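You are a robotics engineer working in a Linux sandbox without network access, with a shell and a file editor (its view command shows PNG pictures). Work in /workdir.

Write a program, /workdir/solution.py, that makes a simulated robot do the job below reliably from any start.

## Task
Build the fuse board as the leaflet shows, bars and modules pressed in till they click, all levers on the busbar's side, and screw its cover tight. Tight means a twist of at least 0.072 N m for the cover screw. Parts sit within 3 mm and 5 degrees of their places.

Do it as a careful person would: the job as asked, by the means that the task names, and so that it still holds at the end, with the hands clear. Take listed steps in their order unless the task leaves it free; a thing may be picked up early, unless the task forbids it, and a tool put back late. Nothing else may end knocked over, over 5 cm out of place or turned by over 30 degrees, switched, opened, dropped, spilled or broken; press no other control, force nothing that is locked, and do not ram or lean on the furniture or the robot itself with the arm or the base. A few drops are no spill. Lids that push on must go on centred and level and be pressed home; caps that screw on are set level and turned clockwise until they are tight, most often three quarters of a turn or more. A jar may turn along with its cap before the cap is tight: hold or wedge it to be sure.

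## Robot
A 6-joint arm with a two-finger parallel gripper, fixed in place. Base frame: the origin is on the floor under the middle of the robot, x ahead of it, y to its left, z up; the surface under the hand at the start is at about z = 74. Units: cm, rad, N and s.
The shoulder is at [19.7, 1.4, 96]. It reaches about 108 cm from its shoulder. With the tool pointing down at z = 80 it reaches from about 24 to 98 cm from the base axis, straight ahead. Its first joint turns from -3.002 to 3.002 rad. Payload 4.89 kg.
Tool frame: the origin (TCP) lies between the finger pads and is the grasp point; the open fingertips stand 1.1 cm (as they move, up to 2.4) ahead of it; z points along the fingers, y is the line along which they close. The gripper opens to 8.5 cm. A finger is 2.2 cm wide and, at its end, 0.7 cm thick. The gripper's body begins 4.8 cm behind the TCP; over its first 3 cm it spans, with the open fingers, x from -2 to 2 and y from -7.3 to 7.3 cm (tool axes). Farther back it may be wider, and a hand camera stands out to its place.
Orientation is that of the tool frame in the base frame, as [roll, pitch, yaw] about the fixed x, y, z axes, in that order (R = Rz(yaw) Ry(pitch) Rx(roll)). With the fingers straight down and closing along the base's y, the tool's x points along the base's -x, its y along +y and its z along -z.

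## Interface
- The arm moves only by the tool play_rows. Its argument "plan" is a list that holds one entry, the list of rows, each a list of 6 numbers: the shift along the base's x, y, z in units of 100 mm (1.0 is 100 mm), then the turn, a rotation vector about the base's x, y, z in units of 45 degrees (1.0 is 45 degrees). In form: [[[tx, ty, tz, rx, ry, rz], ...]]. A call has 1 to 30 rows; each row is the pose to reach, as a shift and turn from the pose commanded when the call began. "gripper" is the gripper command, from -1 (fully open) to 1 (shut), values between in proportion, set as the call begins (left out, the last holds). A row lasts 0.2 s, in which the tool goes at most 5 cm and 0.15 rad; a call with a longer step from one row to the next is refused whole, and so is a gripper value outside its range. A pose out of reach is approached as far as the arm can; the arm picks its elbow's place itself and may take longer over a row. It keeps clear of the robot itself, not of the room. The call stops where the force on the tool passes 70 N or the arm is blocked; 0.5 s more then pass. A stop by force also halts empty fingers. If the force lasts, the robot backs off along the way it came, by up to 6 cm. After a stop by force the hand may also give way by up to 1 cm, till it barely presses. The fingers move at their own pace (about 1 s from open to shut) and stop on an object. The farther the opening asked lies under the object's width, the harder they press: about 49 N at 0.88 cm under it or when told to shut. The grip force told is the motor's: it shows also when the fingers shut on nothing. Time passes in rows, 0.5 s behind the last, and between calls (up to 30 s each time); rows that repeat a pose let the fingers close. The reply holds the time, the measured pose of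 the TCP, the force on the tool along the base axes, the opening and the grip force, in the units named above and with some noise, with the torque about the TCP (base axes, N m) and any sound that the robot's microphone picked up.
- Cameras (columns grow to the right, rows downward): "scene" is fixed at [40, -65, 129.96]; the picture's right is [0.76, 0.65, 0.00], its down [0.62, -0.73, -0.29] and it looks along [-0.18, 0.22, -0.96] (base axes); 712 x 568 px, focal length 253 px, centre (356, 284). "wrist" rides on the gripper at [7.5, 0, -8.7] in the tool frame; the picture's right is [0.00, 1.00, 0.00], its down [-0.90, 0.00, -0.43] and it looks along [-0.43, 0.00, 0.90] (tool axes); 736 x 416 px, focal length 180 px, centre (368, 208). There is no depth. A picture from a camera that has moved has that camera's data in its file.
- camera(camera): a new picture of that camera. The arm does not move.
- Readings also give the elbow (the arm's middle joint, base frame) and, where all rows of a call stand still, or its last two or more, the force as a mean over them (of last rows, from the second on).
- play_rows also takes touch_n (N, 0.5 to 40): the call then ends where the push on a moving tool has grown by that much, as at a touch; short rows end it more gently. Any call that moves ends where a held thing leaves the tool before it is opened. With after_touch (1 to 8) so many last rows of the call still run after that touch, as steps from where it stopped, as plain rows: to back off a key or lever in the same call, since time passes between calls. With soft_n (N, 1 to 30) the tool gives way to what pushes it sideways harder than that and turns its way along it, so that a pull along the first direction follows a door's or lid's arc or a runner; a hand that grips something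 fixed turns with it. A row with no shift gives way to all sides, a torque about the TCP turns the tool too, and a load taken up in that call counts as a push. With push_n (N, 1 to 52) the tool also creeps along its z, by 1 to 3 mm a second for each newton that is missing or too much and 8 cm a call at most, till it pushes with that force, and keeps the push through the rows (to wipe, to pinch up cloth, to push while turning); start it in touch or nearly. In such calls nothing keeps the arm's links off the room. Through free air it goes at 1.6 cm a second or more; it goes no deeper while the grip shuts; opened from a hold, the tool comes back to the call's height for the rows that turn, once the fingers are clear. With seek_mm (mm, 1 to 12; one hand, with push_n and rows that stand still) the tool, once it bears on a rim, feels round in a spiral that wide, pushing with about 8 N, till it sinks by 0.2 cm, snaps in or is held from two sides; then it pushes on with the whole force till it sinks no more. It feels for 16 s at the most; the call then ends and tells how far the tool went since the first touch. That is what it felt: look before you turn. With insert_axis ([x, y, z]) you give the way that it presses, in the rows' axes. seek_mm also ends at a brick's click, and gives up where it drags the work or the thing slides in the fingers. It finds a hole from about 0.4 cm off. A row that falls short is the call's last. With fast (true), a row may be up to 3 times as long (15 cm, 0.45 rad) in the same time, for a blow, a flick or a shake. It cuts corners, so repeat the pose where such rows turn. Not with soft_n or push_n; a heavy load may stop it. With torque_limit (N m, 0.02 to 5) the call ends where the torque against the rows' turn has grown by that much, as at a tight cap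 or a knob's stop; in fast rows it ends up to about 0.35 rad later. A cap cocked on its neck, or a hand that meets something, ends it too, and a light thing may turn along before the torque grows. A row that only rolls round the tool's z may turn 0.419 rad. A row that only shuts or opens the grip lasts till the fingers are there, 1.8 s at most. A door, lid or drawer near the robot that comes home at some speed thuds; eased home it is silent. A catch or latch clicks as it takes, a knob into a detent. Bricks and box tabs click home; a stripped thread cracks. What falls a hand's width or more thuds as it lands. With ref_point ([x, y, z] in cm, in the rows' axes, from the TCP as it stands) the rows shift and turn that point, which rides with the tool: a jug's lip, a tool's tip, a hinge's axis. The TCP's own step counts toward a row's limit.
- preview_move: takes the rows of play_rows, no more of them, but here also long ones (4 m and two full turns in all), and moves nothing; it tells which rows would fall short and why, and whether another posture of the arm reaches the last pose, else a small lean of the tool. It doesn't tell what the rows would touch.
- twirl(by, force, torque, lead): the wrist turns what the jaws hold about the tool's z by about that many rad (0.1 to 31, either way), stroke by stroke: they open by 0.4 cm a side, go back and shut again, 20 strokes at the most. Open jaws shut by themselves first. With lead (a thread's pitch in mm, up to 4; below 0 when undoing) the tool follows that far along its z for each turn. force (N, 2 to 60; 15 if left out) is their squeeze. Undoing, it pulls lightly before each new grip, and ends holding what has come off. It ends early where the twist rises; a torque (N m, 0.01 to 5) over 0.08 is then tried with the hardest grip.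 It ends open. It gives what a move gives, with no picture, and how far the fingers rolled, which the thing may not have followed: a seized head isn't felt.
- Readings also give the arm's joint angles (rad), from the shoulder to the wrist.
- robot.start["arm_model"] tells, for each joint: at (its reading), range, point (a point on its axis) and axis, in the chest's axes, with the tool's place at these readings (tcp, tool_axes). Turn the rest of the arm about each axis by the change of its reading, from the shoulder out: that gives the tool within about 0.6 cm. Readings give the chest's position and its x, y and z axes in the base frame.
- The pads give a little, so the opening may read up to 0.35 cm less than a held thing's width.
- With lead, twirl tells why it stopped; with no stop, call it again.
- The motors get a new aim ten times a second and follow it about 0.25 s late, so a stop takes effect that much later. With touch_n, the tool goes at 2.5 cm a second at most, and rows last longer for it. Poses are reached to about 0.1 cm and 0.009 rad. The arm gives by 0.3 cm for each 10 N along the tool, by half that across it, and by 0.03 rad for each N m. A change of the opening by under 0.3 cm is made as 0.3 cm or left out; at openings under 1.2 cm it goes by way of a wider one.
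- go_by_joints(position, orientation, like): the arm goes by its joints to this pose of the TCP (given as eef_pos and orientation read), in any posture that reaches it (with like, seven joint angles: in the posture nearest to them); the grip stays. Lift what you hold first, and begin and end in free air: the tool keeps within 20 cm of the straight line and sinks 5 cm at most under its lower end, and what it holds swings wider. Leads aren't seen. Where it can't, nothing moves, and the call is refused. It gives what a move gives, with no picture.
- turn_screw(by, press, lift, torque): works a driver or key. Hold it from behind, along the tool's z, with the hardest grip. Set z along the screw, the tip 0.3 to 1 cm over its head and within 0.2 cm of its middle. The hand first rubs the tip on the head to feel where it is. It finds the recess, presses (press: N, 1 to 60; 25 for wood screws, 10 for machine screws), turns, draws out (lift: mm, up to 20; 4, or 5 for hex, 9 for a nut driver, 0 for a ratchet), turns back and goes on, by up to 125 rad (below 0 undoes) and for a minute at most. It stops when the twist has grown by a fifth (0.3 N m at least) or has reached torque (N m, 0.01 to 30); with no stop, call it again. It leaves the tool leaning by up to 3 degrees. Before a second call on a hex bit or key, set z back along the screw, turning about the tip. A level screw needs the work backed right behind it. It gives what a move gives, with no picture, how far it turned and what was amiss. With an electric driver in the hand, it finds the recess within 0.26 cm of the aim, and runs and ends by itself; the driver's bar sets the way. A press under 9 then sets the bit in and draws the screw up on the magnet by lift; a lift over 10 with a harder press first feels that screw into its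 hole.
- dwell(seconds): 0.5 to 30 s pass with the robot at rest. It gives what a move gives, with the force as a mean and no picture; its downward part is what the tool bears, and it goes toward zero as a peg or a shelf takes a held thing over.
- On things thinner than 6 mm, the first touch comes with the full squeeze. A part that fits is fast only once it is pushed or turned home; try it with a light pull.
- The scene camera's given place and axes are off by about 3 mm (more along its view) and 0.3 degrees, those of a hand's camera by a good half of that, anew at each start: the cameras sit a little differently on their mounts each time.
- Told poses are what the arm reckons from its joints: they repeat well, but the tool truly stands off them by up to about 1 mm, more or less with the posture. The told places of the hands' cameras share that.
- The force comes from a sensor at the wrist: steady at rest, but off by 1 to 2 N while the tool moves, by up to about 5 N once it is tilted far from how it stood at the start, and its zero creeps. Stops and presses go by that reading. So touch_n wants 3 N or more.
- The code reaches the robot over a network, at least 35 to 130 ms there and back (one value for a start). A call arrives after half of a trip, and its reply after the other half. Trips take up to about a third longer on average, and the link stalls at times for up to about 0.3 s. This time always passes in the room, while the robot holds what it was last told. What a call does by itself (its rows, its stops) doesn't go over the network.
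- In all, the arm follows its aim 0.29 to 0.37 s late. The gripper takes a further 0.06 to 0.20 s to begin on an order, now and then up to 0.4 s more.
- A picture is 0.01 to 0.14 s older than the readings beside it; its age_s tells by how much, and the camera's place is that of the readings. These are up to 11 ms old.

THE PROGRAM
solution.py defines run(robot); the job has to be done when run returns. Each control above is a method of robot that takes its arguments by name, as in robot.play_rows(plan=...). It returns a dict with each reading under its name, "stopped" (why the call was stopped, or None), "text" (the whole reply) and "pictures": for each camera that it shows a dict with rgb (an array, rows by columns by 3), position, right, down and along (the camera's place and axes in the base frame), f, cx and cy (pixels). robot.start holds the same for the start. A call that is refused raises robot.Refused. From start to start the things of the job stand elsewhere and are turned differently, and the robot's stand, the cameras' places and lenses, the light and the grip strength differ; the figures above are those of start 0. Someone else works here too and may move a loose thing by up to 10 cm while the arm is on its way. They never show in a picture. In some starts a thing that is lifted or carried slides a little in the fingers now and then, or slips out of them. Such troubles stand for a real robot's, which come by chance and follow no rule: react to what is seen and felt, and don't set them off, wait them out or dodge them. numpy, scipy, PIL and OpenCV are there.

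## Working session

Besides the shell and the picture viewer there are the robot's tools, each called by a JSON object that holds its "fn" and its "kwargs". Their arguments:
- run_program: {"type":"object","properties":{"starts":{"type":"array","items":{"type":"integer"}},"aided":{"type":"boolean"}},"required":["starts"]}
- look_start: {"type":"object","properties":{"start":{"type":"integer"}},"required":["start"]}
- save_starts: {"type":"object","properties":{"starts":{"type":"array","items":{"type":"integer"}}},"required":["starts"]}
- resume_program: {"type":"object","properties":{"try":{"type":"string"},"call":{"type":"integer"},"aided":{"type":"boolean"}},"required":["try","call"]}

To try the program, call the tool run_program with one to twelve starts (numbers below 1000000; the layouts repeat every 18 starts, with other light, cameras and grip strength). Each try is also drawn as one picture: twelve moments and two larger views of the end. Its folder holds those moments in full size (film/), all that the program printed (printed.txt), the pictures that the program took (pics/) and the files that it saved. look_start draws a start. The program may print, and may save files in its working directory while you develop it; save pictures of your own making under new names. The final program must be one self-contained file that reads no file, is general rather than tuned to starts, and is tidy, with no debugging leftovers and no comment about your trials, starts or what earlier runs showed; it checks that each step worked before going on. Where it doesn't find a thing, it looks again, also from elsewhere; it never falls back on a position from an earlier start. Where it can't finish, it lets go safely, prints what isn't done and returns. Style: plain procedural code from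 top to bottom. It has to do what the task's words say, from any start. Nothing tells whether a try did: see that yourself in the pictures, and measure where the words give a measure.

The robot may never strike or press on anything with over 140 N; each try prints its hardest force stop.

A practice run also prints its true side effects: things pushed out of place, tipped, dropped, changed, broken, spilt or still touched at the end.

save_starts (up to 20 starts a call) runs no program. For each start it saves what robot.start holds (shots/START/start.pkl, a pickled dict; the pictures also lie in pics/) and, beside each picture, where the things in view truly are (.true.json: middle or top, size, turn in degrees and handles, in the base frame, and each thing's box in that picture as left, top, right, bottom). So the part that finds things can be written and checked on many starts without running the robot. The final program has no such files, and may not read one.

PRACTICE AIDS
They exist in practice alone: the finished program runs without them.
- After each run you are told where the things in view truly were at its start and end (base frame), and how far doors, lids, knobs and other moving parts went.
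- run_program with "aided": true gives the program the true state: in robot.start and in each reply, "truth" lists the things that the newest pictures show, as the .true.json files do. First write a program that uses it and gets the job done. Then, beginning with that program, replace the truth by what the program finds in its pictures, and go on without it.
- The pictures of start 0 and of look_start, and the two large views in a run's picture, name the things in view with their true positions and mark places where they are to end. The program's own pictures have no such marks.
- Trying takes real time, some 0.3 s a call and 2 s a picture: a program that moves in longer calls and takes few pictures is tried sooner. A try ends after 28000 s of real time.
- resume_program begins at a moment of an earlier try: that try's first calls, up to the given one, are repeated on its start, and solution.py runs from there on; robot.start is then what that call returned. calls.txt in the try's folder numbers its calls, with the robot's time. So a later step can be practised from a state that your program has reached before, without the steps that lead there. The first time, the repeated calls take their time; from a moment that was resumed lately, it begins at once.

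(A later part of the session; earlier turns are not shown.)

```bash
cd /workdir && cat src/f_plan.py src/g_moves.py
```

```text
# ---------------------------------------------------------------- choosing grasps and places

TRANSFER_COST = 3.0
DRIVER_LEAN, DRIVER_GRIP = 31, 16.7


def add_grasp(kind, T, width, cost, final, lean, grope=False):
    """Lists a tool pose in the thing's frame as a grasp, with the rests in which it keeps the hand off the bench."""
    opening = min(width + 1.6, FULL_OPENING)
    if gap(moved(T, hand(opening)), kind.bulk) < 0.05:
        return
    rests = [-(rest @ T)[2, 2] > np.cos(np.radians(lean + 0.5))
             and all(lowest(moved(rest @ T, hand(w)[:2])) > 0 and lowest(moved(rest @ T, hand(w)[2:])) > 0.25 for w in (width, opening))
             and lowest(moved(rest @ T, hand(width)[2:7])) > 0.8 for rest in kind.rests]
    if any(rests):
        kind.grasps.append(Record(pose=T, width=width, cost=cost, final=final, rests=rests, grope=grope))


def add_grasps(kind, axis, width, centre, angles=range(0, 360, 15), floor=None, cost=0.0, final=False, lean=66):
    """Grasps that close along one of the thing's axes on the centre, coming from the angles given about that axis.
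    The fingertips stop short of the bench in each rest, and of the floor, a height on the thing."""
    for angle in angles:
        back = spin(axis, angle)[:3, 1 if axis == 2 else 2]
        limits = [(rest[2, :3], 0.15 - rest[2, 3]) for rest in kind.rests if rest[2, :3] @ back > 0.3] + [(UP, floor)] * bool(floor)
        for y in (AXES[axis], -AXES[axis]):
            x, tip = np.cross(back, y), centre - 0.9 * back
            for up, level in limits:
                tip = tip + up * max(0, level + PAD * abs(x @ up) - tip @ up)
            T = pose(np.column_stack([x, y, -back]), tip + back * fingertip(width))
            add_grasp(kind, T, width, cost + final * abs(angle) / 15, final, lean)


def list_grasps():
    """All the ways in which each kind of thing may be held. The final ones are those that can fit it."""
    for kind in (MAIN_SWITCH, LEAKAGE_SWITCH, ORANGE_BREAKER, BLUE_BREAKER, GREEN_BREAKER, BLANK):
        width = 2 * kind.bulk[0, 3]
        for aside in (0,) if width > 2 else (-0.5, 0.5) if kind is BLANK else (-0.5,):
            add_grasps(kind, 1, 4.44, (aside, 0, 5.9), [0], 5.0, final=True)
        add_grasps(kind, 1, 4.44, (0, 0, 4.0 if kind is BLANK else 5.6), floor=None if kind is BLANK else 4.85)
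        add_grasps(kind, 0, width, (0, 0, 4.5))
        for end in (-3.5, 3.5) * (kind is not BLANK):
            add_grasps(kind, 2, 4.68, (0, end + np.sign(end) * 0.3, 2.34), cost=1.0)
    add_grasps(BLANK, 2, 6.47, (0, 0, 3.715), cost=1.0)
    for kind in (EARTH_BAR, NEUTRAL_BAR):
        add_grasps(kind, 1, 0.9, (0, 0, 2.45), [0], 1.55, final=True)
        add_grasps(kind, 0, 8.0, (0, 0, 0.9), cost=0.5)
        add_grasps(kind, 1, 1.2, (0, 0, 0.9))
        for along in (-2.5, 0, 2.5):
            add_grasps(kind, 2, 2.4, (along, 0, 1.2), cost=0.2 * abs(along))
    add_grasps(BUSBAR, 1, 1.2, (0, 0, 1.6), [0], 0.75, final=True, lean=90)
    for along in (-4.5, 0.9, 4.5):
        add_grasps(BUSBAR, 1, 1.2, (along, 0, 0.9), cost=0.2 * abs(along))
        add_grasps(BUSBAR, 2, 2.6, (along, 0, 1.3), cost=0.2 * abs(along))
    add_grasps(ENTRY, 1, 1.38, (0, 0, 2.5), [0], 1.6, final=True)
    add_grasps(ENTRY, 1, 1.38, (0, 0, 1.9))
    add_grasps(ENTRY, 0, 4.6, (0, 0, 1.7))
    add_grasps(COVER, 1, 6.62, (0, 0, 2.0), range(-45, 46, 15), 1.3, final=True)
    add_grasps(DRIVER, 1, 3.26, (0, 0, 15.0), range(-135, -44, 15))
    add_grasps(DRIVER, 1, 3.26, (0, 0, DRIVER_GRIP), [-DRIVER_LEAN], final=True)
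    lying = SCREW.rests[0]
    for lean, turn in [(61, 180), (64, 180)] + [(lean, turn) for lean in (0, 30, -30, 45) for turn in (0, 180)]:
        corner = shift(lying[0, 3], 0, 0.04) @ spin(2, turn) @ spin(1, -lean) @ spin(0, 180)
        T = inverse(lying) @ corner @ shift(PAD * np.sign(lean), 0, -fingertip(0.8))
        add_grasp(SCREW, T, 0.8, abs(lean - 64) / 4 * (lean > 50), lean > 50, 66, grope=True)


def spots_for(thing, shun):
    """The roomiest free places on the bench, away from a point to shun if there is one, and a cost for each. A screw is best seen on clean wood."""
    low, size = arm.base[:2] + MAP_CORNER, MAP_SIZE
    x, y = np.meshgrid(np.arange(size[0]) + low[0], np.arange(size[1]) + low[1])
    room = distance_transform_edt(footprints(corners_of(obstacles(thing)), low, size, 1.0) == 0)
    inside, radius = distance_transform_edt(footprints([world.outline], low, size, 1.0)), np.hypot(x - arm.base[0], y - arm.base[1])
    cost = 0.15 * np.maximum(12 - room, 0) + 0.15 * np.maximum(20 - inside, 0) + 0.03 * abs(radius - 66)
    cost += (thing.kind is SCREW) * np.minimum(30 * cv2.blur(world.smears, (5, 5)), 2)
    cost[(room < 2.5) | (inside < 5) | (radius > 90)] = np.inf
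    if shun is not None:
        cost[np.hypot(x - shun[0], y - shun[1]) < 18] = np.inf
    spots = []
    while len(spots) < 24 and np.isfinite(cost.min()):
        best = np.unravel_index(cost.argmin(), cost.shape)
        spots.append((shift(x[best], y[best], world.bench), cost[best]))
        cost[np.hypot(x - x[best], y - y[best]) < 5.5] = np.inf
    return spots


def rest_of(thing):
    return int(np.argmax([rest[2, :3] @ thing.pose[2, :3] for rest in thing.kind.rests]))


def room_for_hand(T, width, others):
    """The clearance of the hand and arm at T, and the opening that the fingers have room for."""
    links = np.vstack([arm_outline(T), arm_outline(above(T, hand(width), world.bench + world.headroom))])
    room = min(gap(moved(T, hand(width)), others), gap(links, others) - 1, lowest(links) - world.bench - 1)
    for opening in np.minimum(width + np.array([1.6, 0.9, 0.6 if width < 1 else 0.9]), FULL_OPENING):
        opened = gap(moved(T, hand(opening)), others)
        if opened > 0.5:
            break
    return min(room, opened), opening


def room_for_thing(kind, T, others):
    boxes = moved(T, kind.bulk)
    return min(gap(boxes, others), *[cv2.pointPolygonTest(world.outline, tuple(p), True) - 1 for p in boxes[:, :2]])


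def plan(thing, goals=(), fitting=False, shun=None, without=None):
    """The first transfer of the cheapest way to bring a thing to one of the goals, setting it down and taking it anew as needed.
    Without goals, any free place away from the point to shun will do. Gives None if there is no way."""
    kind, others = thing.kind, obstacles(thing, without)
    usable, final = np.array([g.rests for g in kind.grasps]).T, np.array([g.final for g in kind.grasps])
    rows = [(thing.pose, usable[rest_of(thing)], 0.0)] + [(T, final if fitting else usable[0], 0.0) for T in goals]
    rows += [(spot @ spin(2, yaw) @ rest, usable[k], price) for spot, price in spots_for(thing, shun)
             for k, rest in enumerate(kind.rests) for yaw in range(0, 360, 15) if goals or k == rest_of(thing)]
    places, allowed, prices = map(np.array, zip(*rows))
    tools = places[:, None] @ np.array([g.pose for g in kind.grasps])
    lifted = tools.copy()
    lifted[..., 2, 3] += np.maximum(world.bench + world.headroom + 1 - places[:, 2:3, 3], 4)
    cost = strain(tools) + prices[:, None] / 2 + [g.cost for g in kind.grasps] + world.whim * world.dice.random(allowed.shape)
    cost[~(allowed & reachable(tools) & reachable(lifted))] = np.inf
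    ends, openings = np.arange(1, 1 + len(goals) if goals else len(places)), {}
    while True:
        to_go = np.full(len(places), np.inf)
        to_go[ends] = 0
        for _ in range(4):
            holding = (cost + to_go[:, None]).min(0)
            to_go = np.minimum(to_go, (cost + holding).min(1) + TRANSFER_COST)
        if np.isinf(to_go[0]):
            return None
        path, place = [], 0
        while to_go[place] > 0:
            grasp = (cost[place] + holding).argmin()
            path += [(place, grasp), (place := (cost[:, grasp] + to_go).argmin(), grasp)]
        unchecked = [pair for pair in path if pair not in openings]
        if not unchecked:
            return Record(grasp=kind.grasps[path[0][1]], opening=openings[path[0]], place=places[path[1][0]],
                                   release=openings[path[1]], last=len(path) == 2)
        for place, grasp in unchecked:
            room, openings[place, grasp] = room_for_hand(tools[place, grasp], kind.grasps[grasp].width, others)
            if fitting and place in ends:
                cost[place, grasp] += np.inf if room < 0.1 else 0
            else:
                cost[place, grasp] += np.inf if room < 0.3 else 1.2 * max(0, 1.5 - room)
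            if place > len(goals) and room_for_thing(kind, places[place], others) < 1.5:
                cost[place] = np.inf


def pinches(thing):
    """The tool poses whose pads would meet two opposite faces of a thing as it lies, each with a cost and the thing's width there."""
    boxes, middle, grain = moved(thing.pose, thing.kind.bulk), middle_of(thing), 0.2
    line_up, found = np.arange(-thing.kind.radius - 2, thing.kind.radius + 3.6, grain), []
    for y in thing.pose[:3, :3].T[abs(thing.pose[2, :3]) < 0.8]:
        for angle in range(-60, 61, 15):
            back = rotation_matrix(y * np.radians(angle)) @ unit(UP - y[2] * y)
            plane = middle + line_up[:, None, None] * np.cross(back, y) + line_up[:, None] * back
            faces = [40 - first_hit((plane + 40 * way).reshape(-1, 3), np.tile(-way, (plane.size // 3, 1)), boxes)[0] for way in (y, -y)]
            faces = sliding_window_view(np.reshape(faces, (2, *plane.shape[:2])), (11, 18), (1, 2))[:, ::2, ::2]
            reach = faces.max((3, 4))
            area = (faces > reach[..., None, None] - 0.1).all(0).sum((2, 3)) * grain ** 2
            for i, j in np.argwhere((area > 0.2) & (reach.sum(0) < 8.1)):
                width, tip = reach[:, i, j].sum(), plane[2 * i + 5, 2 * j] - grain / 2 * back + y * (reach[0, i, j] - reach[1, i, j]) / 2
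                cost = 1 / area[i, j] + 0.25 * np.linalg.norm((tip + back - middle)[:2])
                found += [(cost, width, pose(np.column_stack([np.cross(back, way), way, -back]), tip + fingertip(width) * back)) for way in (y, -y)]
    return found


def way_in(T):
    """The steepest direction in the plane of the pads."""
    return unit(UP - T[2, 1] * T[:3, 1])


def room_to_pinch(thing, T, width, others):
    """The clearance of the hand on its way in to a pinch, and the opening that suits it best."""
    body, rooms = moved(thing.pose, thing.kind.bulk), []
    for spare in np.minimum((1.8, 1.1, 0.7, 0.45), FULL_OPENING - width):
        room = min(spare / 2, lowest(moved(T, hand(width))) - world.bench + 0.2, gap(moved(T, hand(width)), others, 1.0))
        for far in (0, 1.5, 3):
            outline = moved(shift(*far * way_in(T)) @ T, hand(width + spare))
            room = min(room, gap(outline, others, 1.0), gap(outline, body, 1.0) + 0.1) if room > -0.1 else room
        rooms.append((room, width + spare))
    return max(rooms)


def ways_to_lay(thing, T, opening):
    """The rests in which a thing held by the tool pose T can be laid on the bench, and whether there are any.
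    If not, it is set down as it lies now; a screw, which could stay on its head, is tipped over with the tool."""
    kind, grasp = thing.kind, inverse(thing.pose) @ T
    outline = moved(grasp, hand(opening))
    rests = [rest for rest in kind.rests if (rest @ grasp)[2, 2] < -0.4
             and lowest(moved(rest, outline[:2])) > -0.3 and lowest(moved(rest, outline[2:])) > 0.2]
    tipped = [spin(1, -lean) @ spin(0, 180) @ inverse(grasp) for lean in (62, -28) if kind is SCREW]
    lying = pose(min(tipped + [thing.pose], key=lambda S: abs(S[2, 2]))[:3, :3]) @ pose(place=-kind.middle)
    return rests or [raised(lying, -lowest(moved(lying, np.vstack([kind.bulk, outline]))))], bool(rests)


def place_to_lay(thing, T, opening):
    """A free place on the bench for a thing held by the tool pose T; None if there is none."""
    grasp, others = inverse(thing.pose) @ T, obstacles(thing)
    choices = [(price, spot @ spin(2, yaw) @ rest) for rest in ways_to_lay(thing, T, opening)[0]
               for spot, price in spots_for(thing, None) for yaw in range(0, 360, 30)]
    for _, place in sorted(choices, key=lambda c: c[0] + strain(c[1] @ grasp)):
        if reachable(place @ grasp) and reachable(raised(place @ grasp, world.headroom + 1)):
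            if room_for_thing(thing.kind, place, others) > 2 and room_for_hand(place @ grasp, opening, others)[0] > 0.5:
                return place
    return None


def reachable_from_above(T):
    return reachable(T) and reachable(raised(T, max(4, world.bench + world.headroom + 3 - T[2, 3])))


def best_pinch(thing, others):
    """The best way to take a thing as it lies, with its cost, which is infinite if there is no way."""
    best = Record(cost=np.inf)
    choices = [(cost + strain(T) + world.whim * world.dice.random(), round(width, 2), T) for cost, width, T in pinches(thing)]
    for cost, width, T in sorted(choices, key=lambda c: c[0]):
        if cost < best.cost and gap(moved(T, pads(width + 0.4)), others, 0.1) > -0.05 and reachable_from_above(T):
            cost += 2.0 * (not ways_to_lay(thing, T, width)[1])
            if cost < best.cost and gap(arm_outline(T), others) > 1:
                room, opening = room_to_pinch(thing, T, width, others)
                cost += 8 * max(0, 0.5 - room)
                if room > -0.05 and cost < best.cost:
                    best = Record(cost=cost, tool=T, width=width, opening=opening)
    return best


def plan_nudge(thing):
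    """A tool pose that sets the fingertips on a thing, the shift that drags it to where it is best taken, and the cost of taking it there."""
    body, others, choices = moved(thing.pose, thing.kind.bulk), obstacles(thing), [Record(cost=np.inf)]
    top = middle_of(thing) + 20 * UP
    top -= min(first_hit(top, -UP[None], body)[0][0], 20) * UP
    tools = [pose(place=top) @ spin(2, side) @ spin(1, lean) @ tool_down(fingertip(NEARLY_SHUT) * UP, turn)
             for lean in (0, 20, 40) for side in range(0, 360 if lean else 1, 45) for turn in range(0, 360, 15)]
    tools = sorted(filter(reachable_from_above, tools), key=strain)
    for side in range(0, 360, 45):
        steps = [shift(*far * spin(2, heading(world.case.pose[:3, 0]) + side)[:2, 0]) for far in (0, 1, 2, 3, 4)]
        steps = list(takewhile(lambda S: gap(moved(raised(S, 0.15), body), others) > min(0, gap(body, others)) - 0.1, steps))
        for T in tools if len(steps) > 1 else []:
            if all(gap(np.vstack([moved(S @ T, hand(NEARLY_SHUT)), arm_outline(S @ T)]), others) > 0.1 for S in steps):
                after = Record(kind=thing.kind, pose=steps[-1] @ thing.pose)
                choices.append(Record(cost=min(best_pinch(after, others).cost, 30 - len(steps) + 4 * world.dice.random()), tool=T, way=steps[-1]))
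                break
    return min(choices, key=lambda choice: choice.cost)


# ---------------------------------------------------------------- picking up and setting down

def hold(thing, grip):
    """Notes what the hand holds, if anything, and its pose in the tool frame."""
    arm.held, arm.grip, arm.slipped = thing, grip, False
    arm.load = moved(grip, thing.kind.bulk) if thing else NO_BOXES


def height_over(T):
    return arm.at[2, 3] - T[2, 3]


def squeeze(kind, width, least=0.2):
    """Closes the fingers on a thing as hard as carrying it needs; long things need the most.
    Returns whether they met it before the least opening; closing further on a thing that lies askew would shoot it out."""
    step = 0.9 if kind.radius > 7 else 0.4
    for opening in np.arange(width - step, -step, -step):
        set_opening(opening, 3)
        if arm.reply["grip_force"] > 15 or arm.opening < least:
            break
    return arm.opening > least


def pick(thing, grasp, opening):
    """Takes a thing off the bench, after a last look at it."""
    arm.heard = ""
    set_opening(FULL_OPENING)
    travel(hover(thing.pose @ grasp.pose))
    if not refit(thing, look()):
        raise Trouble(f"the {thing.kind.name} is no longer where it was seen")
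    T = thing.pose @ grasp.pose
    set_opening(opening)
    settle(raised(T, height_over(T)))
    if not feel(raised(T, 1.8)):
        settle(raised(T, 1.8))
        if not feel(raised(T, 0.4 * grasp.grope), 4, 0.2) and grasp.grope and feel(raised(T, -0.4), 3, 0.05):
            glide(raised(arm.aim, 0.06))
    if abs(height_over(T)) > 0.35:
        raise Trouble(f"the fingers did not get down beside the {thing.kind.name}")
    x, _, z = np.zeros(3) if grasp.grope else apply(inverse(arm.at), T[:3, 3])
    if not squeeze(thing.kind, grasp.width, grasp.width - 0.45) or arm.opening > grasp.width + 0.3:
        set_opening(opening, 2)
        world.screw_shift = min(world.screw_shift + 0.07 * grasp.grope, 0.22)
        raise Trouble(f"the fingers missed the {thing.kind.name}")
    hold(thing, shift(x, 0, z) @ inverse(grasp.pose))
    if thing.kind is DRIVER and world.home is None:
        world.home = thing.pose
    arm.width, arm.back = arm.opening, Record(place=thing.pose, release=opening, grip=arm.grip)
    glide(raised(arm.aim, 2), 0.5)
    check_hold()


def still_held():
    return arm.held is not None and not arm.slipped and arm.opening > 0.2 and arm.reply["grip_force"] > 2


def check_hold():
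    if not still_held() or arm.opening < 0.8 * arm.width - 0.2:
        raise Trouble(f"the {arm.held.kind.name} slipped")


def check_grip(view):
    """Corrects the pose of the held thing in the fingers. A slide is taken for true only if it suits the view much better."""
    check_hold()
    kind, twists = arm.held.kind, np.kron(np.eye(2), arm.at[:3, :3].T)
    if kind in (SCREW, DRIVER):
        return
    T, share = fit(kind, arm.at @ arm.grip, [view], freedom=twists[:2])
    slid, better = fit(kind, align(kind, T, [view], NO_BOXES, 1.0, twists[::2]), [view], freedom=twists[[0, 1, 2, 4]])
    if max(share, better - 0.1) > 0.4:
        hold(arm.held, inverse(arm.at) @ (slid if better > share + 0.2 else T))


def let_go(opening):
    """Takes the load off the fingers, opens them and lifts the hand clear."""
    arm.held.pose = arm.at @ arm.grip
    hold(None, None)
    play([arm.aim] * 2)
    set_opening(opening, 3)
    glide(raised(arm.aim, 2), 0.5)
    glide(hover(arm.aim))


def lower(place, opening, anyway=False):
    """Lowers the held thing on to its place on the bench, and lets it go."""
    thing, T = arm.held, place @ inverse(arm.grip)
    touched = height_over(T) > 0.9 and feel(raised(T, 0.8)) or feel(raised(T, -0.6), 3, 0.08)
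    check_hold()
    if "out of reach" in arm.reply["text"] or not (anyway or touched and height_over(T) < 0.8):
        raise Trouble(f"the {thing.kind.name} did not come down on the bench")
    glide(raised(arm.aim, 0.05))
    let_go(opening)
    thing.pose = shift(*(thing.pose - place)[:2, 3]) @ place


def put(place, opening, anyway=False):
    """Carries the held thing to a place on the bench and sets it down."""
    travel(hover(place @ inverse(arm.grip)))
    check_grip(look())
    T = place @ inverse(arm.grip)
    settle(raised(T, height_over(T)))
    lower(place, opening, anyway)


def set_back():
    """Puts the held thing down where it was taken from."""
    glide(hover(arm.aim), 1.0)
    if arm.held.kind is DRIVER and degrees_between(arm.grip, arm.back.grip) > 5:
        lay_driver()
    else:
        put(arm.back.place, arm.back.release, anyway=True)


def pinch(thing, grasp):
    """Grips a thing where it lies, and notes a free place to set it down."""
    T, place = grasp.tool, place_to_lay(thing, grasp.tool, grasp.opening)
    if place is None:
        raise Trouble(f"there is no free place for the {thing.kind.name}")
    start = shift(*3 * way_in(T)) @ T
    set_opening(grasp.opening)
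    travel(hover(start))
    settle(raised(start, height_over(start)))
    if not feel(start):
        settle(start)
        if feel(shift(*-(0.8 if thing.kind in (SCREW, DRIVER) else 0.2) * way_in(T)) @ T, 3, 0.1):
            glide(raised(arm.aim, 0.06))
    if height_over(T) > 0.7:
        raise Trouble(f"the fingers did not get down beside the {thing.kind.name}")
    if not squeeze(thing.kind, grasp.width):
        set_opening(grasp.opening, 2)
        world.misses, world.gone = world.misses + [middle_of(thing)], world.gone + [thing]
        raise Trouble(f"the fingers missed the {thing.kind.name}")
    hold(thing, inverse(arm.at) @ thing.pose)
    arm.width, arm.back = arm.opening, Record(place=place, release=grasp.opening, grip=arm.grip)


def nudge(thing, drag):
    """Drags a thing a little way with the fingertips, out of a spot where it is hard to take."""
    if np.isinf(drag.cost):
        raise Trouble(f"there is no way to take the {thing.kind.name}")
    set_opening(NEARLY_SHUT)
    travel(raised(drag.tool, 3))
    if feel(raised(drag.tool, -1), 3, 0.1):
        feel(drag.way @ arm.aim, 10, 0.2)
    glide(raised(arm.aim, 2), 0.5)
    glide(hover(arm.aim))
    thing.pose = raised(drag.way @ thing.pose, 0.15)


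def rescue(thing):
    """Brings a thing that the usual grasps can't take to a free place, or at least to a better one."""
    grasp = best_pinch(thing, obstacles(thing))
    doubt = grasp.cost + 30 * (world.whim * world.dice.random() > 0.6)
    if doubt > 8 and (drag := plan_nudge(thing)).cost + 3 <= doubt:
        nudge(thing, drag)
        return
    pinch(thing, grasp)
    glide(raised(arm.aim, 0.2))
    if feel(raised(arm.aim, 3), 10 if thing.kind is COVER else 7, 0.2):
        glide(thing.pose @ inverse(arm.grip), 0.3)
        let_go(grasp.opening)
        raise Trouble(f"the {thing.kind.name} is stuck")
    set_back()


def recover():
    """Gets the hand empty and clear after a trouble, and looks for what has slipped out of it."""
    for _ in range(3):
        try:
            if still_held():
                set_back()
        except Trouble as trouble:
            print(f"Trouble: {trouble}.")
    lost = arm.held
    if still_held():
        feel(raised(arm.at, -30))
    if lost:
        let_go(arm.width + 1.0)
    glide(hover(arm.aim), 1.0)
    if lost:
        find_again(lost)
    find_the_gone()


def make_room(thing, goals, fitting):
    """Moves a loose part that alone keeps a thing from being taken. Returns whether there was one."""
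    place = middle_of(thing)
    parts = [t for t in world.things if t is not thing and t.kind.grasps and t.kind is not DRIVER and not astray(t)]
    for part in sorted(parts, key=lambda t: np.linalg.norm(middle_of(t) - place))[:6]:
        if plan(thing, goals, fitting, without=part):
            locate(part)
            transfer = plan(part, shun=place)
            if transfer:
                pick(part, transfer.grasp, transfer.opening)
                put(transfer.place, transfer.release)
                locate(part)
                return True
    return False


def fetch(thing, goals, fitting):
    """Takes a thing up with a grasp that brings it to one of the goals, turning it over on the way as needed."""
    for _ in range(9):
        locate(thing)
        mark_gone([world.view], middle_of(thing))
        find_the_gone()
        transfer = not astray(thing) and plan(thing, goals, fitting)
        if not transfer:
            if astray(thing) or not make_room(thing, goals, fitting):
                rescue(thing)
            continue
        pick(thing, transfer.grasp, transfer.opening)
        if transfer.last:
            return transfer
        put(transfer.place, transfer.release)
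    raise Trouble(f"the {thing.kind.name} could not be turned the right way")
```

```bash
cd /workdir && cat dev.py ed.py t139.py t140.py t131.py exp/trace.py build.sh lg; ls runs | tail -25
```

```text
import glob,pickle,sys,time
import numpy as np
src=''.join(open(f).read() for f in sorted(glob.glob('/workdir/src/*.py')))
exec(compile(src,'solution','exec'),globals())
from view import mont
world.misses=[]; world.screw_shift=0.08; arm.barred=[]; world.smears=np.zeros((200,120),np.float32); arm.aim=np.eye(4); arm.base=np.array([6,0,96.]); world.bench=74.0; arm.load=NO_BOXES; arm.held=None
RUNS={int(d.split('start')[1])%18:d for d in sorted(glob.glob('/workdir/runs/02[12]_start*')) if len(glob.glob(d+'/snap_c*'))}
KIND={'fuse board case':CASE,'fuse board cover':COVER,'busbar':BUSBAR,'cable entry':ENTRY,'blanking module':BLANK,'earth bar':EARTH_BAR,'neutral bar':NEUTRAL_BAR,'main switch':MAIN_SWITCH,'earth leakage switch':LEAKAGE_SWITCH,'orange lever breaker':ORANGE_BREAKER,'blue lever breaker':BLUE_BREAKER,'green lever breaker':GREEN_BREAKER}
def P(f): return pickle.load(open(f,'rb'))
def V(f,cam='wrist'):
    d=P(f) if isinstance(f,str) else f
    arm.at=pose(Rotation.from_euler('xyz',d['orientation']).as_matrix(),d['eef_pos']); arm.opening=d.get('opening',d.get('gripper_width',8.5))
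    return view_of(cam,d['pictures'][cam] if 'pictures' in d else d)
def reset():
    world.mount={'wrist':np.eye(4),'scene':np.eye(4)}; world.tints={'wrist':[],'scene':[]}; world.bench=74.0; world.gone=[]
reset()
PAL=np.array([(60,110,150),(0,140,255),(0,0,255),(0,255,255),(0,255,0),(255,80,0),(255,255,255),(120,0,120),(0,0,0),(0,150,150),(0,0,0),(0,0,0)],np.float32)
def show(v):
    S=np.stack(v.shades,-1).astype(np.float32)/255
    return np.uint8(np.clip(S@PAL,0,255)*(0.4+0.6*(v.weight>0))[...,None])
def bgr(v): return np.uint8(np.clip(v.rgb,0,255))[:,:,::-1].copy()
def overlay(v,kind,T,others=NO_BOXES,s=4,pad=10):
    pts=apply(T,kind.points); uv=project(v,pts); seen=in_sight(v,pts,np.vstack([moved(T,kind.boxes),others]))
    im=cv2.resize(bgr(v),None,fx=s,fy=s,interpolation=cv2.INTER_CUBIC)
    for u in uv[seen]: cv2.circle(im,(int(((u[0]+.5)*s-.5)*16),int(((u[1]+.5)*s-.5)*16)),14,(255,0,255),-1,cv2.LINE_AA,4)
    lo=np.maximum((uv.min(0)-pad)*s,0).astype(int); hi=((uv.max(0)+pad)*s).astype(int)
    return im[lo[1]:hi[1],lo[0]:hi[0]]
def LV(f,mount=True):
    d=P(f); d['rgb']=cv2.imdecode(d['png'],1); arm.at=d['at']; arm.opening=d['opening']; arm.load=d['load']
    if mount: world.mount['wrist']=d['mount']
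    v=view_of(d['cam'],d); v.d=d; return v
def LS(dr):
    s=P(dr+'/start.pkl'); arm.base=np.array(s['chest position'])+6*np.array(s['chest axes'][0]); arm.load=NO_BOXES
    return s,[V(s,c) for c in s['pictures']]
NAMED={k.name:k for k,_ in STOCK}
def LW(f):
    w=P(f); world.things=[Record(kind=NAMED[t[0]],pose=t[1],score=t[2] if len(t)>2 else 1) for t in w['things']]; world.case=world.things[0]
    world.outline=w['outline']; world.mount['wrist']=w['mount']; world.tints=w['tints']; world.bench=w['bench']; world.headroom=12.0; world.whim=0; world.dice=np.random.default_rng(0)
    if w.get('blocks'): world.case.kind=kind_of('case',w['blocks'],[UPRIGHT],0.5)
    arm.held=None; arm.load=NO_BOXES
    return w
def crop(v,pts,s=4,pad=12):
    uv=project(v,pts); lo=np.maximum(np.int32(uv.min(0)-pad),0); hi=np.int32(uv.max(0)+pad)
    return cv2.resize(bgr(v)[lo[1]:hi[1],lo[0]:hi[0]],None,fx=s,fy=s,interpolation=cv2.INTER_CUBIC)
def cropsh(v,c,pts,s=4,pad=12):
    uv=project(v,pts); lo=np.maximum(np.int32(uv.min(0)-pad),0); hi=np.int32(uv.max(0)+pad)
    return cv2.resize(np.dstack([v.shades[c]]*3)[lo[1]:hi[1],lo[0]:hi[0]],None,fx=s,fy=s,interpolation=cv2.INTER_NEAREST)
def truth(v,name,near=None):
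    m=[q for q in v.d['truth'] if name in q['name']]
    return m[0] if near is None else min(m,key=lambda q:np.linalg.norm(q['centre']-near))
FULL=kind_of('case',CASE.blocks+[(c,b+s.site[:3,3]) for s in STEPS if s.kind is not SCREW for c,b in s.kind.blocks],[UPRIGHT],.5)
def layouts():
    for dr in sorted(glob.glob('/workdir/runs/02[45]_*')):
        reset(); w=LW(dr+'/world.pkl'); s=P(dr+'/start.pkl'); arm.base=np.array(s['chest position'])+6*np.array(s['chest axes'][0])
        yield dr
def sub(f,a,b):
    s=open(f).read(); assert s.count(a)==1,(f,a,s.count(a)); open(f,'w').write(s.replace(a,b))
import re as _re, json
def start_view(dr,cam):
    d=json.load(open(f'{dr}/pics/000_{cam}.json')); d['rgb']=cv2.imread(f'{dr}/pics/000_{cam}.png')[:,:,::-1].copy()
    s=P(f"/workdir/shots/{int(dr.split('start')[1])%18}/start.pkl"); arm.load=NO_BOXES
    arm.at=pose(Rotation.from_euler('xyz',s['orientation']).as_matrix(),s['eef_pos']); arm.opening=8.5
    return view_of(cam,d)
def true_parts(dr):
    n=int(dr.split('start')[1])%18; txt=open('/workdir/starts.txt').read().split('=== start ')[n+1]
    return [(m[0],np.array(eval(m[1])),float(m[2]),float(m[3])) for m in _re.findall(r'\n   ([a-z ]+) (\[.*?\]) \[.*?\] (\S+) (\S+)',txt)]
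def surveys(pat=('runs/02[45]_*','runs/033_*','runs/04[1-9]_*','runs/0[5-9][0-9]_*')):
    """loads each run's survey views into world.views; yields dir and the saved world"""
    for dr in sorted(sum((glob.glob('/workdir/'+p) for p in pat),[])):
        st=sorted(glob.glob(dr+'/state_00*'))
        if not st or not glob.glob(dr+'/view_010*'): continue
        reset(); w=LW(st[0]); s=P(f"/workdir/shots/{int(dr.split('start')[1])%18}/start.pkl")
        arm.base=np.array(s['chest position'])+6*np.array(s['chest axes'][0])
        world.views=[start_view(dr,c) for c in ('scene','wrist')]
        for f in sorted(glob.glob(dr+'/view_*'))[:26]:
            d=P(f)
            if abs(np.linalg.norm(d['at'][:3,2]-(0,0,-1)))<0.65 and d['position'][2]-74>32.5 and not d.get('held'): world.views.append(LV(f,False))
        yield dr,w
def sub(f,a,b):
    f=f if '/' in f else __import__('glob').glob(f'/workdir/src/{f}_*')[0]
    s=open(f).read(); assert s.count(a)==1,(f,a,s.count(a)); open(f,'w').write(s.replace(a,b))
def put_def(f,name,text):
    """replace a whole top-level function"""
    import re
    f=f if '/' in f else __import__('glob').glob(f'/workdir/src/{f}_*')[0]
    s=open(f).read(); m=re.search(r'^def '+name+r'\(.*?(?=\n\n\n|\n*\Z)',s,re.S|re.M); assert m,name
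    open(f,'w').write(s[:m.start()]+text.strip('\n')+s[m.end():] if text else s[:m.start()-3]+s[m.end():])
from dev import *
dr='runs/056_start188'
w=LW(sorted(glob.glob(dr+'/state_0*'))[0]); arm.base=w['base']; world.things=[t for t in world.things]
T=shift(95.0,-20.3,74)@spin(2,125)
lab=apply(T,[(x,y,1.1) for x in np.arange(-9,9.1,1) for y in (-8.8,-8,-7.3)]); wh=apply(T,[(x,y,1.1) for x in np.arange(-9,9.1,1) for y in (8.8,8,7.3)]); wood=apply(T,[(x,13,0) for x in range(-9,10)])
print('balance',WOOD_TINT/np.median(world.tints['wrist'],0))
for n in (3,4,5,13,14,15,16,17,64,65,66):
    v=LV(f'{dr}/view_{n:03d}.pkl'); 
    if not in_sight(v,lab,NO_BOXES).all(): continue
    S,sh=register(COVER,[T],[v],NO_BOXES,1); S2,sh2=register(COVER,[T@spin(2,180)],[v],NO_BOXES,1)
    print(n,[np.median(sample(v.rgb,project(v,p))[:,0],0).round().tolist() for p in (lab,wh,wood)],'Y',sample(v.shades[YELLOW],project(v,lab)).mean().round(),'share',round(sh,2),round(sh2,2),'lik',round(likeness(COVER,S,[v]),2),round(likeness(COVER,S2,[v]),2))
from dev import *
dr=sys.argv[1]
w=LW(sorted(glob.glob(dr+'/state_0*'))[-1]); arm.base=w['base']
rows=[]
a=np.linspace(0,2*np.pi,24)
for sx in (11.7,-11.7):
    ims=[]
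    for n in sys.argv[2:]:
        v=LV(f'{dr}/view_{int(n):03d}.pkl'); C=[T for nm,T in v.d['things'] if nm=='case'][0]
        c=project(v,apply(C,[(sx,0,8.1)]))[0]; s=10; lo=np.int32(c-13)
        im=cv2.resize(cv2.getRectSubPix(bgr(v),(26,26),tuple(lo+12.5)),None,fx=s,fy=s,interpolation=cv2.INTER_CUBIC)
        for r,z,col in ((0.4,8.52,(255,0,255)),(0.28,7.7,(0,255,0))):
            for u in project(v,apply(C,np.c_[sx+r*np.cos(a),r*np.sin(a),z+0*a])): cv2.circle(im,tuple(np.int32((u-lo+.5)*s)),1,col,-1)
        cv2.putText(im,str(n),(3,15),0,0.5,(0,0,255),1); ims.append(im)
    rows.append(np.hstack(ims))
cv2.imwrite('v/a.png',np.vstack(rows))
from dev import *
import dev,re,os
list_grasps()
for dr in sorted(sum((glob.glob(p) for p in sys.argv[1:]),[])):
    st=sorted(glob.glob(dr+'/state_0*'))
    if not st: continue
    reset(); w=LW(st[0]); arm.base=w['base']; ref=list(world.things); vs=[start_view(dr,'scene')] if os.path.exists(dr+'/pics/000_scene.png') else []
    for f in sorted(glob.glob(dr+'/view_*'))[:20]:
        d=P(f)
        if len(d['things'])>3: break
        if d['position'][2]-74>32.5: vs.append(LV(f,False))
    world.views=vs; world.things=[]; take_stock(STOCK[:1]); c=world.things[0]; cs=f'case {c.score:.2f} off {np.linalg.norm(middle_of(c)-middle_of(ref[0])):.1f}'
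    world.things=[world.case]; take_stock(STOCK[1:]); out=[]; ratio=[]
    for t in ref[1:]:
        m=[(np.linalg.norm(middle_of(t)-middle_of(q)),q.score,degrees_between(t.pose,q.pose)) for q in world.things if q.kind is t.kind]
        if not m or min(m)[0]>1.0: out.append(f'{t.kind.name} off {min(m)[0]:.1f} s {min(m)[1]:.2f}/{t.score:.2f}' if m else t.kind.name+' none')
        else:
            ratio.append(min(m)[1]/t.score)
            if min(m)[2]>10 and t.kind.name.split()[-1] in ('breaker','switch','module','cover','screwdriver'): out.append(f'{t.kind.name} turned {min(m)[2]:.0f}')
    L=[t for t in ref if t.kind is LEAFLET][0]
    g=min((gap(moved(t.pose,t.kind.bulk),moved(L.pose,LEAFLET_FOOT)),t.kind.name) for t in ref if t is not L)
    print(dr[5:],len(vs),cs,out,f'ratio {np.median(ratio):.2f} {min(ratio):.2f}','blank',[round(float(t.score),2) for t in world.things+ref if t.kind is BLANK],f'foot gap {g[0]:.1f} {g[1]}',flush=True)


import pickle, time, traceback, sys
LOG = Record(share=0, shares=[], n=0, truth=None, calls=0, file=open('log.txt','w'), t0=time.time(), depth=0)
def log(*a): print(f"{LOG.calls:4d} {'  '*LOG.depth}", *a, file=LOG.file, flush=True)
def fmt(T): return f"{T[:3,3].round(2)} yaw {heading(T[:3,0]):.1f} up {T[2,:3].round(2)}"
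def state(name):
    pickle.dump(dict(things=[(t.kind.name,t.pose,getattr(t,'score',1)) for t in world.things],outline=getattr(world,'outline',None),mount=world.mount['wrist'],tints=world.tints,bench=world.bench,
        base=arm.base,more=dict(home=world.home),calls=LOG.calls,blocks=world.case.kind.blocks if hasattr(world,'case') else None),open(name,'wb'))
def look(camera="wrist"):
    r = arm.robot.camera(camera=camera); p = r["pictures"][camera]; LOG.n += 1; LOG.calls += 1; LOG.truth = r.get('truth')
    d = {k: v for k, v in p.items() if k != 'rgb'}
    d.update(png=cv2.imencode('.png', p['rgb'])[1], cam=camera, at=arm.at, opening=arm.opening, load=arm.load, mount=world.mount['wrist'], truth=r.get('truth'),
             tints=world.tints, things=[(t.kind.name, t.pose) for t in world.things], held=arm.held and (arm.held.kind.name, arm.grip))
    pickle.dump(d, open(f'view_{LOG.n:03d}.pkl', 'wb'))
    world.view = view_of(camera, p); world.view.n = LOG.n
    return world.view
def err(kind,T):
    if not LOG.truth: return ''
    c=apply(T,kind.middle if kind.name!='case' else CASE.middle); m=[q for q in LOG.truth if kind.name in q['name'] and (kind.name!='cover' or 'screw' not in q['name'])]
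    if not m: return ''
    q=min(m,key=lambda q:np.linalg.norm(c-q['centre'])); return f"err {(c-q['centre']).round(2)} tyaw {q.get('yaw')} tilt {q.get('tilt')}"
_note=note
def note(reply):
    LOG.calls+=1; _note(reply)
    extra=[l for l in reply['text'].split('\n') if l.startswith('heard')]
    if getattr(LOG,'verbose',0) or extra or (reply.get('stopped') and 'as was asked' not in reply['stopped']) or 'out of reach' in reply['text']: log('   .',arm.at[:3,3].round(2),'F',arm.force,'w',arm.opening,reply.get('stopped'),extra)
def traced(name,show):
    f=globals()[name]
    def g(*a,**k):
        LOG.depth+=1
        try: r=f(*a,**k)
        except Trouble as e: LOG.depth-=1; log(name,'TROUBLE',e); raise
        LOG.depth-=1; s=show(r,*a,**k)
        if s: log(name,s)
        return r
    globals()[name]=g
_find=find
def find(kind,*a):
    r=_find(kind,*a); log('find',kind.name,[(round(float(s),2),T[:2,3].round(1).tolist()) for s,T in r]); return r
_fit=fit
def fit(*a,**k):
    r=_fit(*a,**k); LOG.share=round(float(r[1]),2); LOG.shares=getattr(LOG,'shares',[])[-30:]+[LOG.share]; return r
traced('confirm',lambda r,t,T,*a: f"{t.kind.name} {r} view {LOG.n} {fmt(t.pose)} {err(t.kind,t.pose)}")
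_refit=refit
def refit(t,v,*a):
    T=t.pose; r=_refit(t,v,*a); log('refit',t.kind.name,r,LOG.share,'view',LOG.n,'moved',(t.pose-T)[:2,3].round(2),round(degrees_between(t.pose,T),1),err(t.kind,t.pose)); return r
_check_grip=check_grip
def check_grip(v):
    g=arm.grip; _check_grip(v); log('grip',LOG.shares[-2:],'view',LOG.n,'changed',(apply(arm.grip,arm.held.kind.middle)-apply(g,arm.held.kind.middle)).round(2),round(degrees_between(arm.grip,g),1),err(arm.held.kind,arm.at@arm.grip))
_mark_gone=mark_gone
def mark_gone(v,p):
    LOG.shares=[]; _mark_gone(v,p); log('neighbours',LOG.shares[:14],[t.kind.name for t in world.gone] or '')
def tfmt(r): return r and f"last {r.last} w {r.grasp.width} back {(-r.grasp.pose[:3,2]).round(2)} open {r.opening:.1f}/{r.release:.1f} to {fmt(r.place)} q {joints_for(r.place@r.grasp.pose).round(1)}"
traced('plan',lambda r,t,*a,**k: f"{t.kind.name} {tfmt(r)}")
traced('pick',lambda r,t,g,o: f"{t.kind.name} w {arm.opening} grip {arm.reply['grip_force']}")
traced('put',lambda r,*a,**k: "done")
_feel=feel
def feel(T,*a):
    r=_feel(T,*a)
    if r and sys._getframe(1).f_code.co_name!='tap': log('  touch',round(height_over(T),2),'over aim; z',round(arm.at[2,3]-world.bench,2),'F',arm.force)
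    return r
traced('seat',lambda r,s,T: f"{s.kind.name} h {height_over(T):.2f} off {(world.case.pose[:3,:2].T@(arm.at-T)[:3,3]).round(2)}")
traced('press',lambda r,*a: f"{clicked()} z {arm.at[2,3]-world.bench:.2f}")
traced('tap',lambda r,T,*a: f"{r:.2f} at {apply(inverse(world.case.pose),apply(arm.at@arm.grip,(0,0,0))).round(2)} F {arm.force}")
traced('recover',lambda r: "done")
def after(r,*a):
    state(f'state_{LOG.calls-1:04d}.pkl'); return f"DONE {a[0].kind.name if a and hasattr(a[0],'kind') else ''} t {arm.reply['t']:.0f} real {time.time()-LOG.t0:.0f} cpu {time.process_time():.0f} mem {__import__('resource').getrusage(0).ru_maxrss//1000}"
traced('install',after); traced('set_screw',after); traced('survey',after)

def gfmt(): b=arm.grip[:3,2]; return f"tip {arm.grip[:3,3].round(2)} lean {np.degrees(np.arctan2(-b[0],-b[2])):.1f} len {np.linalg.norm(arm.grip[:3,3]-driver_pivot()):.2f} w {arm.opening} view {LOG.n}"
traced('find_tip',lambda r,*a: gfmt()); traced('swivel',lambda r,*a: gfmt())
traced('drive',lambda r,*a: 'done'); traced('tighten',lambda r,*a: after(r)); traced('put_back',lambda r,*a: after(r)); traced('head_height',lambda r,*a: f"{r:.2f}")
_note2=note
def note(reply):
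    tq=getattr(arm,'reply',reply)['torque'][2]; _note2(reply)
    if 'turned' in reply and arm.held: log(f"screw turned {reply['turned']} twist {reply['torque'][2]-tq:.2f} tip",apply(inverse(world.case.pose)@arm.at,arm.grip[:3,3]).round(2),reply['stopped'],f"real {time.time()-LOG.t0:.0f}")
class GaveUp(Exception): pass
_persist=persist
def persist(job,*d):
    n=[0]
    def job2(*d):
        n[0]+=1
        if time.time()-LOG.t0>getattr(LOG,"limit",8000) or getattr(LOG,'lost',0)>=2: raise GaveUp()
        try: return job(*d)
        except Trouble as e: LOG.lost=getattr(LOG,'lost',0)+('was not found' in str(e)); raise
    try: return _persist(job2,*d)
    except GaveUp: print('gave up (debug)'); return False

def cfmt(t): return f"{apply(inverse(world.case.pose),middle_of(t)).round(1)} tilt {np.degrees(np.arccos(np.clip(t.pose[2,2],-1,1))):.0f}"
_clues_in=clues_in
def clues_in(v,o,b=None):
    c=_clues_in(v,o,b); c.ids=(getattr(v,'n',None),b and b.n,b and b.case); return c
_any_pose=any_pose
def any_pose(kind,guess,clues,low,high,others):
    T,s=_any_pose(kind,guess,clues,low,high,others); LOG.any=getattr(LOG,'any',0)+1
    pickle.dump(dict(kind=kind.name,guess=guess,ids=[c.ids for c in clues],low=low,high=high,others=others,T=T,score=s,case=world.case.pose),open(f'any_{LOG.any}.pkl','wb')); state(f'astate_{LOG.any}.pkl')
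    log('any',LOG.any,kind.name,'case' if clues[0].ids[1] else 'bench',len(clues),f'score {s:.2f}',cfmt(Record(kind=kind,pose=T)),err(kind,T)); return T,s
_refit_case=refit_case
def refit_case(views):
    T=world.case.pose; r=_refit_case(views); log('album',len(views),r,LOG.shares[-2:],'view',LOG.n,'moved',(world.case.pose-T)[:2,3].round(2),round(degrees_between(world.case.pose,T),1),err(world.case.kind,world.case.pose)); return r
traced('find_again',lambda r,t: f"{t.kind.name} {r} astray {astray(t)} {cfmt(t)}")
traced('pinch',lambda r,t,g: f"{t.kind.name} cost {g.cost:.1f} open {g.opening:.1f} lean {np.degrees(np.arccos(-g.tool[2,2])):.0f} h {height_over(g.tool):.2f} w {arm.opening}")
traced('nudge',lambda r,t,d: f"{t.kind.name} cost {d.cost:.1f} by {(world.case.pose[:3,:2].T@d.way[:3,3]).round(1)}")
traced('rescue',lambda r,t: f"{t.kind.name} done astray {astray(t)}"); traced('press_in',lambda r,*a:'done'); traced('seek_everywhere',lambda r,t: f"{t.kind.name} {r}")
#!/bin/bash
# usage: build.sh [extra files]
cd /workdir; cat src/*.py "$@" > solution.py
#!/bin/bash
# lg RUN FROM TO [width]
sed 's/  */ /g' runs/$1*/log.txt | awk -v a=${2:-0} -v b=${3:-99999} '$1>=a && $1<=b' | grep -v "^ *[0-9]* find \| neighbours \|put done" | awk '/ tap /{n++; if(n>6) next} !/ tap /{n=0} {print}' | cut -c1-${4:-160}
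054_start165
054_start166
054_start167
054_start168
054_start169
055_start170
055_start171
055_start172
055_start173
055_start174
055_start175
055_start176
055_start177
055_start178
055_start179
056_start180
056_start181
056_start182
056_start183
056_start184
056_start185
056_start186
056_start187
056_start188
056_start189
```

```bash
cd /workdir && python t139.py 2>&1 | tail -15; cat t138.py; cat t132.py
```

```text
balance [0.9471611 1.        1.1018234]
3 [[244.0, 244.0, 208.0], [245.0, 245.0, 247.0], [240.0, 206.0, 150.0]] Y 61.0 share 0.58 0.54 lik 0.51 0.13
5 [[254.0, 254.0, 240.0], [70.0, 56.0, 41.0], [251.0, 219.0, 159.0]] Y 0.0 share 0.57 0.67 lik 0.1 0.1
15 [[254.0, 254.0, 241.0], [255.0, 255.0, 255.0], [254.0, 216.0, 153.0]] Y 12.0 share 0.69 0.68 lik 0.19 0.14
16 [[254.0, 254.0, 253.0], [0.0, 0.0, 0.0], [0.0, 0.0, 0.0]] Y 10.0 share 0.43 0.53 lik 0.17 0.14
66 [[254.0, 254.0, 242.0], [255.0, 255.0, 255.0], [254.0, 215.0, 146.0]] Y 30.0 share 0.68 0.66 lik 0.29 0.15
from dev import *
dr=sys.argv[1]
w=LW(sorted(glob.glob(dr+'/state_0*'))[0]); arm.base=w['base']
ims=[]
for n in sys.argv[2:]:
    v=LV(f'{dr}/view_{int(n):03d}.pkl'); im=bgr(v)
    for nm,T in v.d['things']:
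        if nm in('cover','case','screwdriver','screw'):
            pts=apply(T,NAMED[nm].points); ok=apply(inverse(eye_of(v)),pts)[:,2]>3
            for u in project(v,pts[ok]): cv2.circle(im,tuple(np.int32(np.clip(u,-9,999))),1,(255,0,255),-1)
    cv2.putText(im,n,(5,25),0,0.8,(0,255,0),2); ims.append(im[:416] if im.shape[0]==416 else cv2.resize(im,(736,416)))
ims+=[0*ims[0]]*(len(ims)%2)
cv2.imwrite('v/a.png',np.vstack([np.hstack(ims[i:i+2]) for i in range(0,len(ims),2)]))
from dev import *
import dev,re,os
list_grasps()
R=[]
for dr in sorted(sum((glob.glob(p) for p in sys.argv[1:]),[])):
    st=sorted(glob.glob(dr+'/state_0*')); reset(); w=LW(st[0]); arm.base=w['base']
    L=open(dr+'/log.txt').read().split('\n')
    for a,b in zip(L,L[1:]):
        m=re.search(r'confirm (.*) (True|False) view (\d+) \[(.*?)\]',b); k=re.search(r'find (.*?) (\[.*\])',a)
        if not m or not k or m[1] in('screw','case') or k[1]!=m[1]: continue
        kind=NAMED[m[1]]; v=LV(f'{dr}/view_{int(m[3]):03d}.pkl'); old=eval(k[2])
        if not old or m[2]=='False': continue
        ths=[Record(kind=NAMED[n],pose=T) for n,T in v.d['things']]
        me=min((t for t in ths if t.kind is kind),key=lambda t:np.linalg.norm(t.pose[:2,3]-old[0][1]),default=None)
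        near=me is not None and np.linalg.norm(me.pose[:2,3]-old[0][1])<3
        if not near: continue
        place=middle_of(me)
        world.things=[t for t in ths if not(near and t is me)]
        r=find(kind,[v],place[:2]-3,place[:2]+3,obstacles(),1,[me.pose] if near and not astray(me) else [])
        least=0.15 if kind in (CASE,EARTH_BAR,NEUTRAL_BAR,DRIVER) else 0.33
        ok=bool(r) and r[0][0]>least; d=np.linalg.norm(r[0][1][:2,3]-old[0][1]) if r and old else -1
        if ok and old and m[2]=='True': R.append(r[0][0]/old[0][0])
        if ok!=(m[2]=='True') or ok and d>0.3: print(dr[-3:],'view',m[3],kind.name,m[2],old,'->',[(round(float(s),2),T[:2,3].round(1).tolist()) for s,T in r],flush=True)
print(len(R),np.percentile(R,[0,5,50,95,100]).round(2))
```

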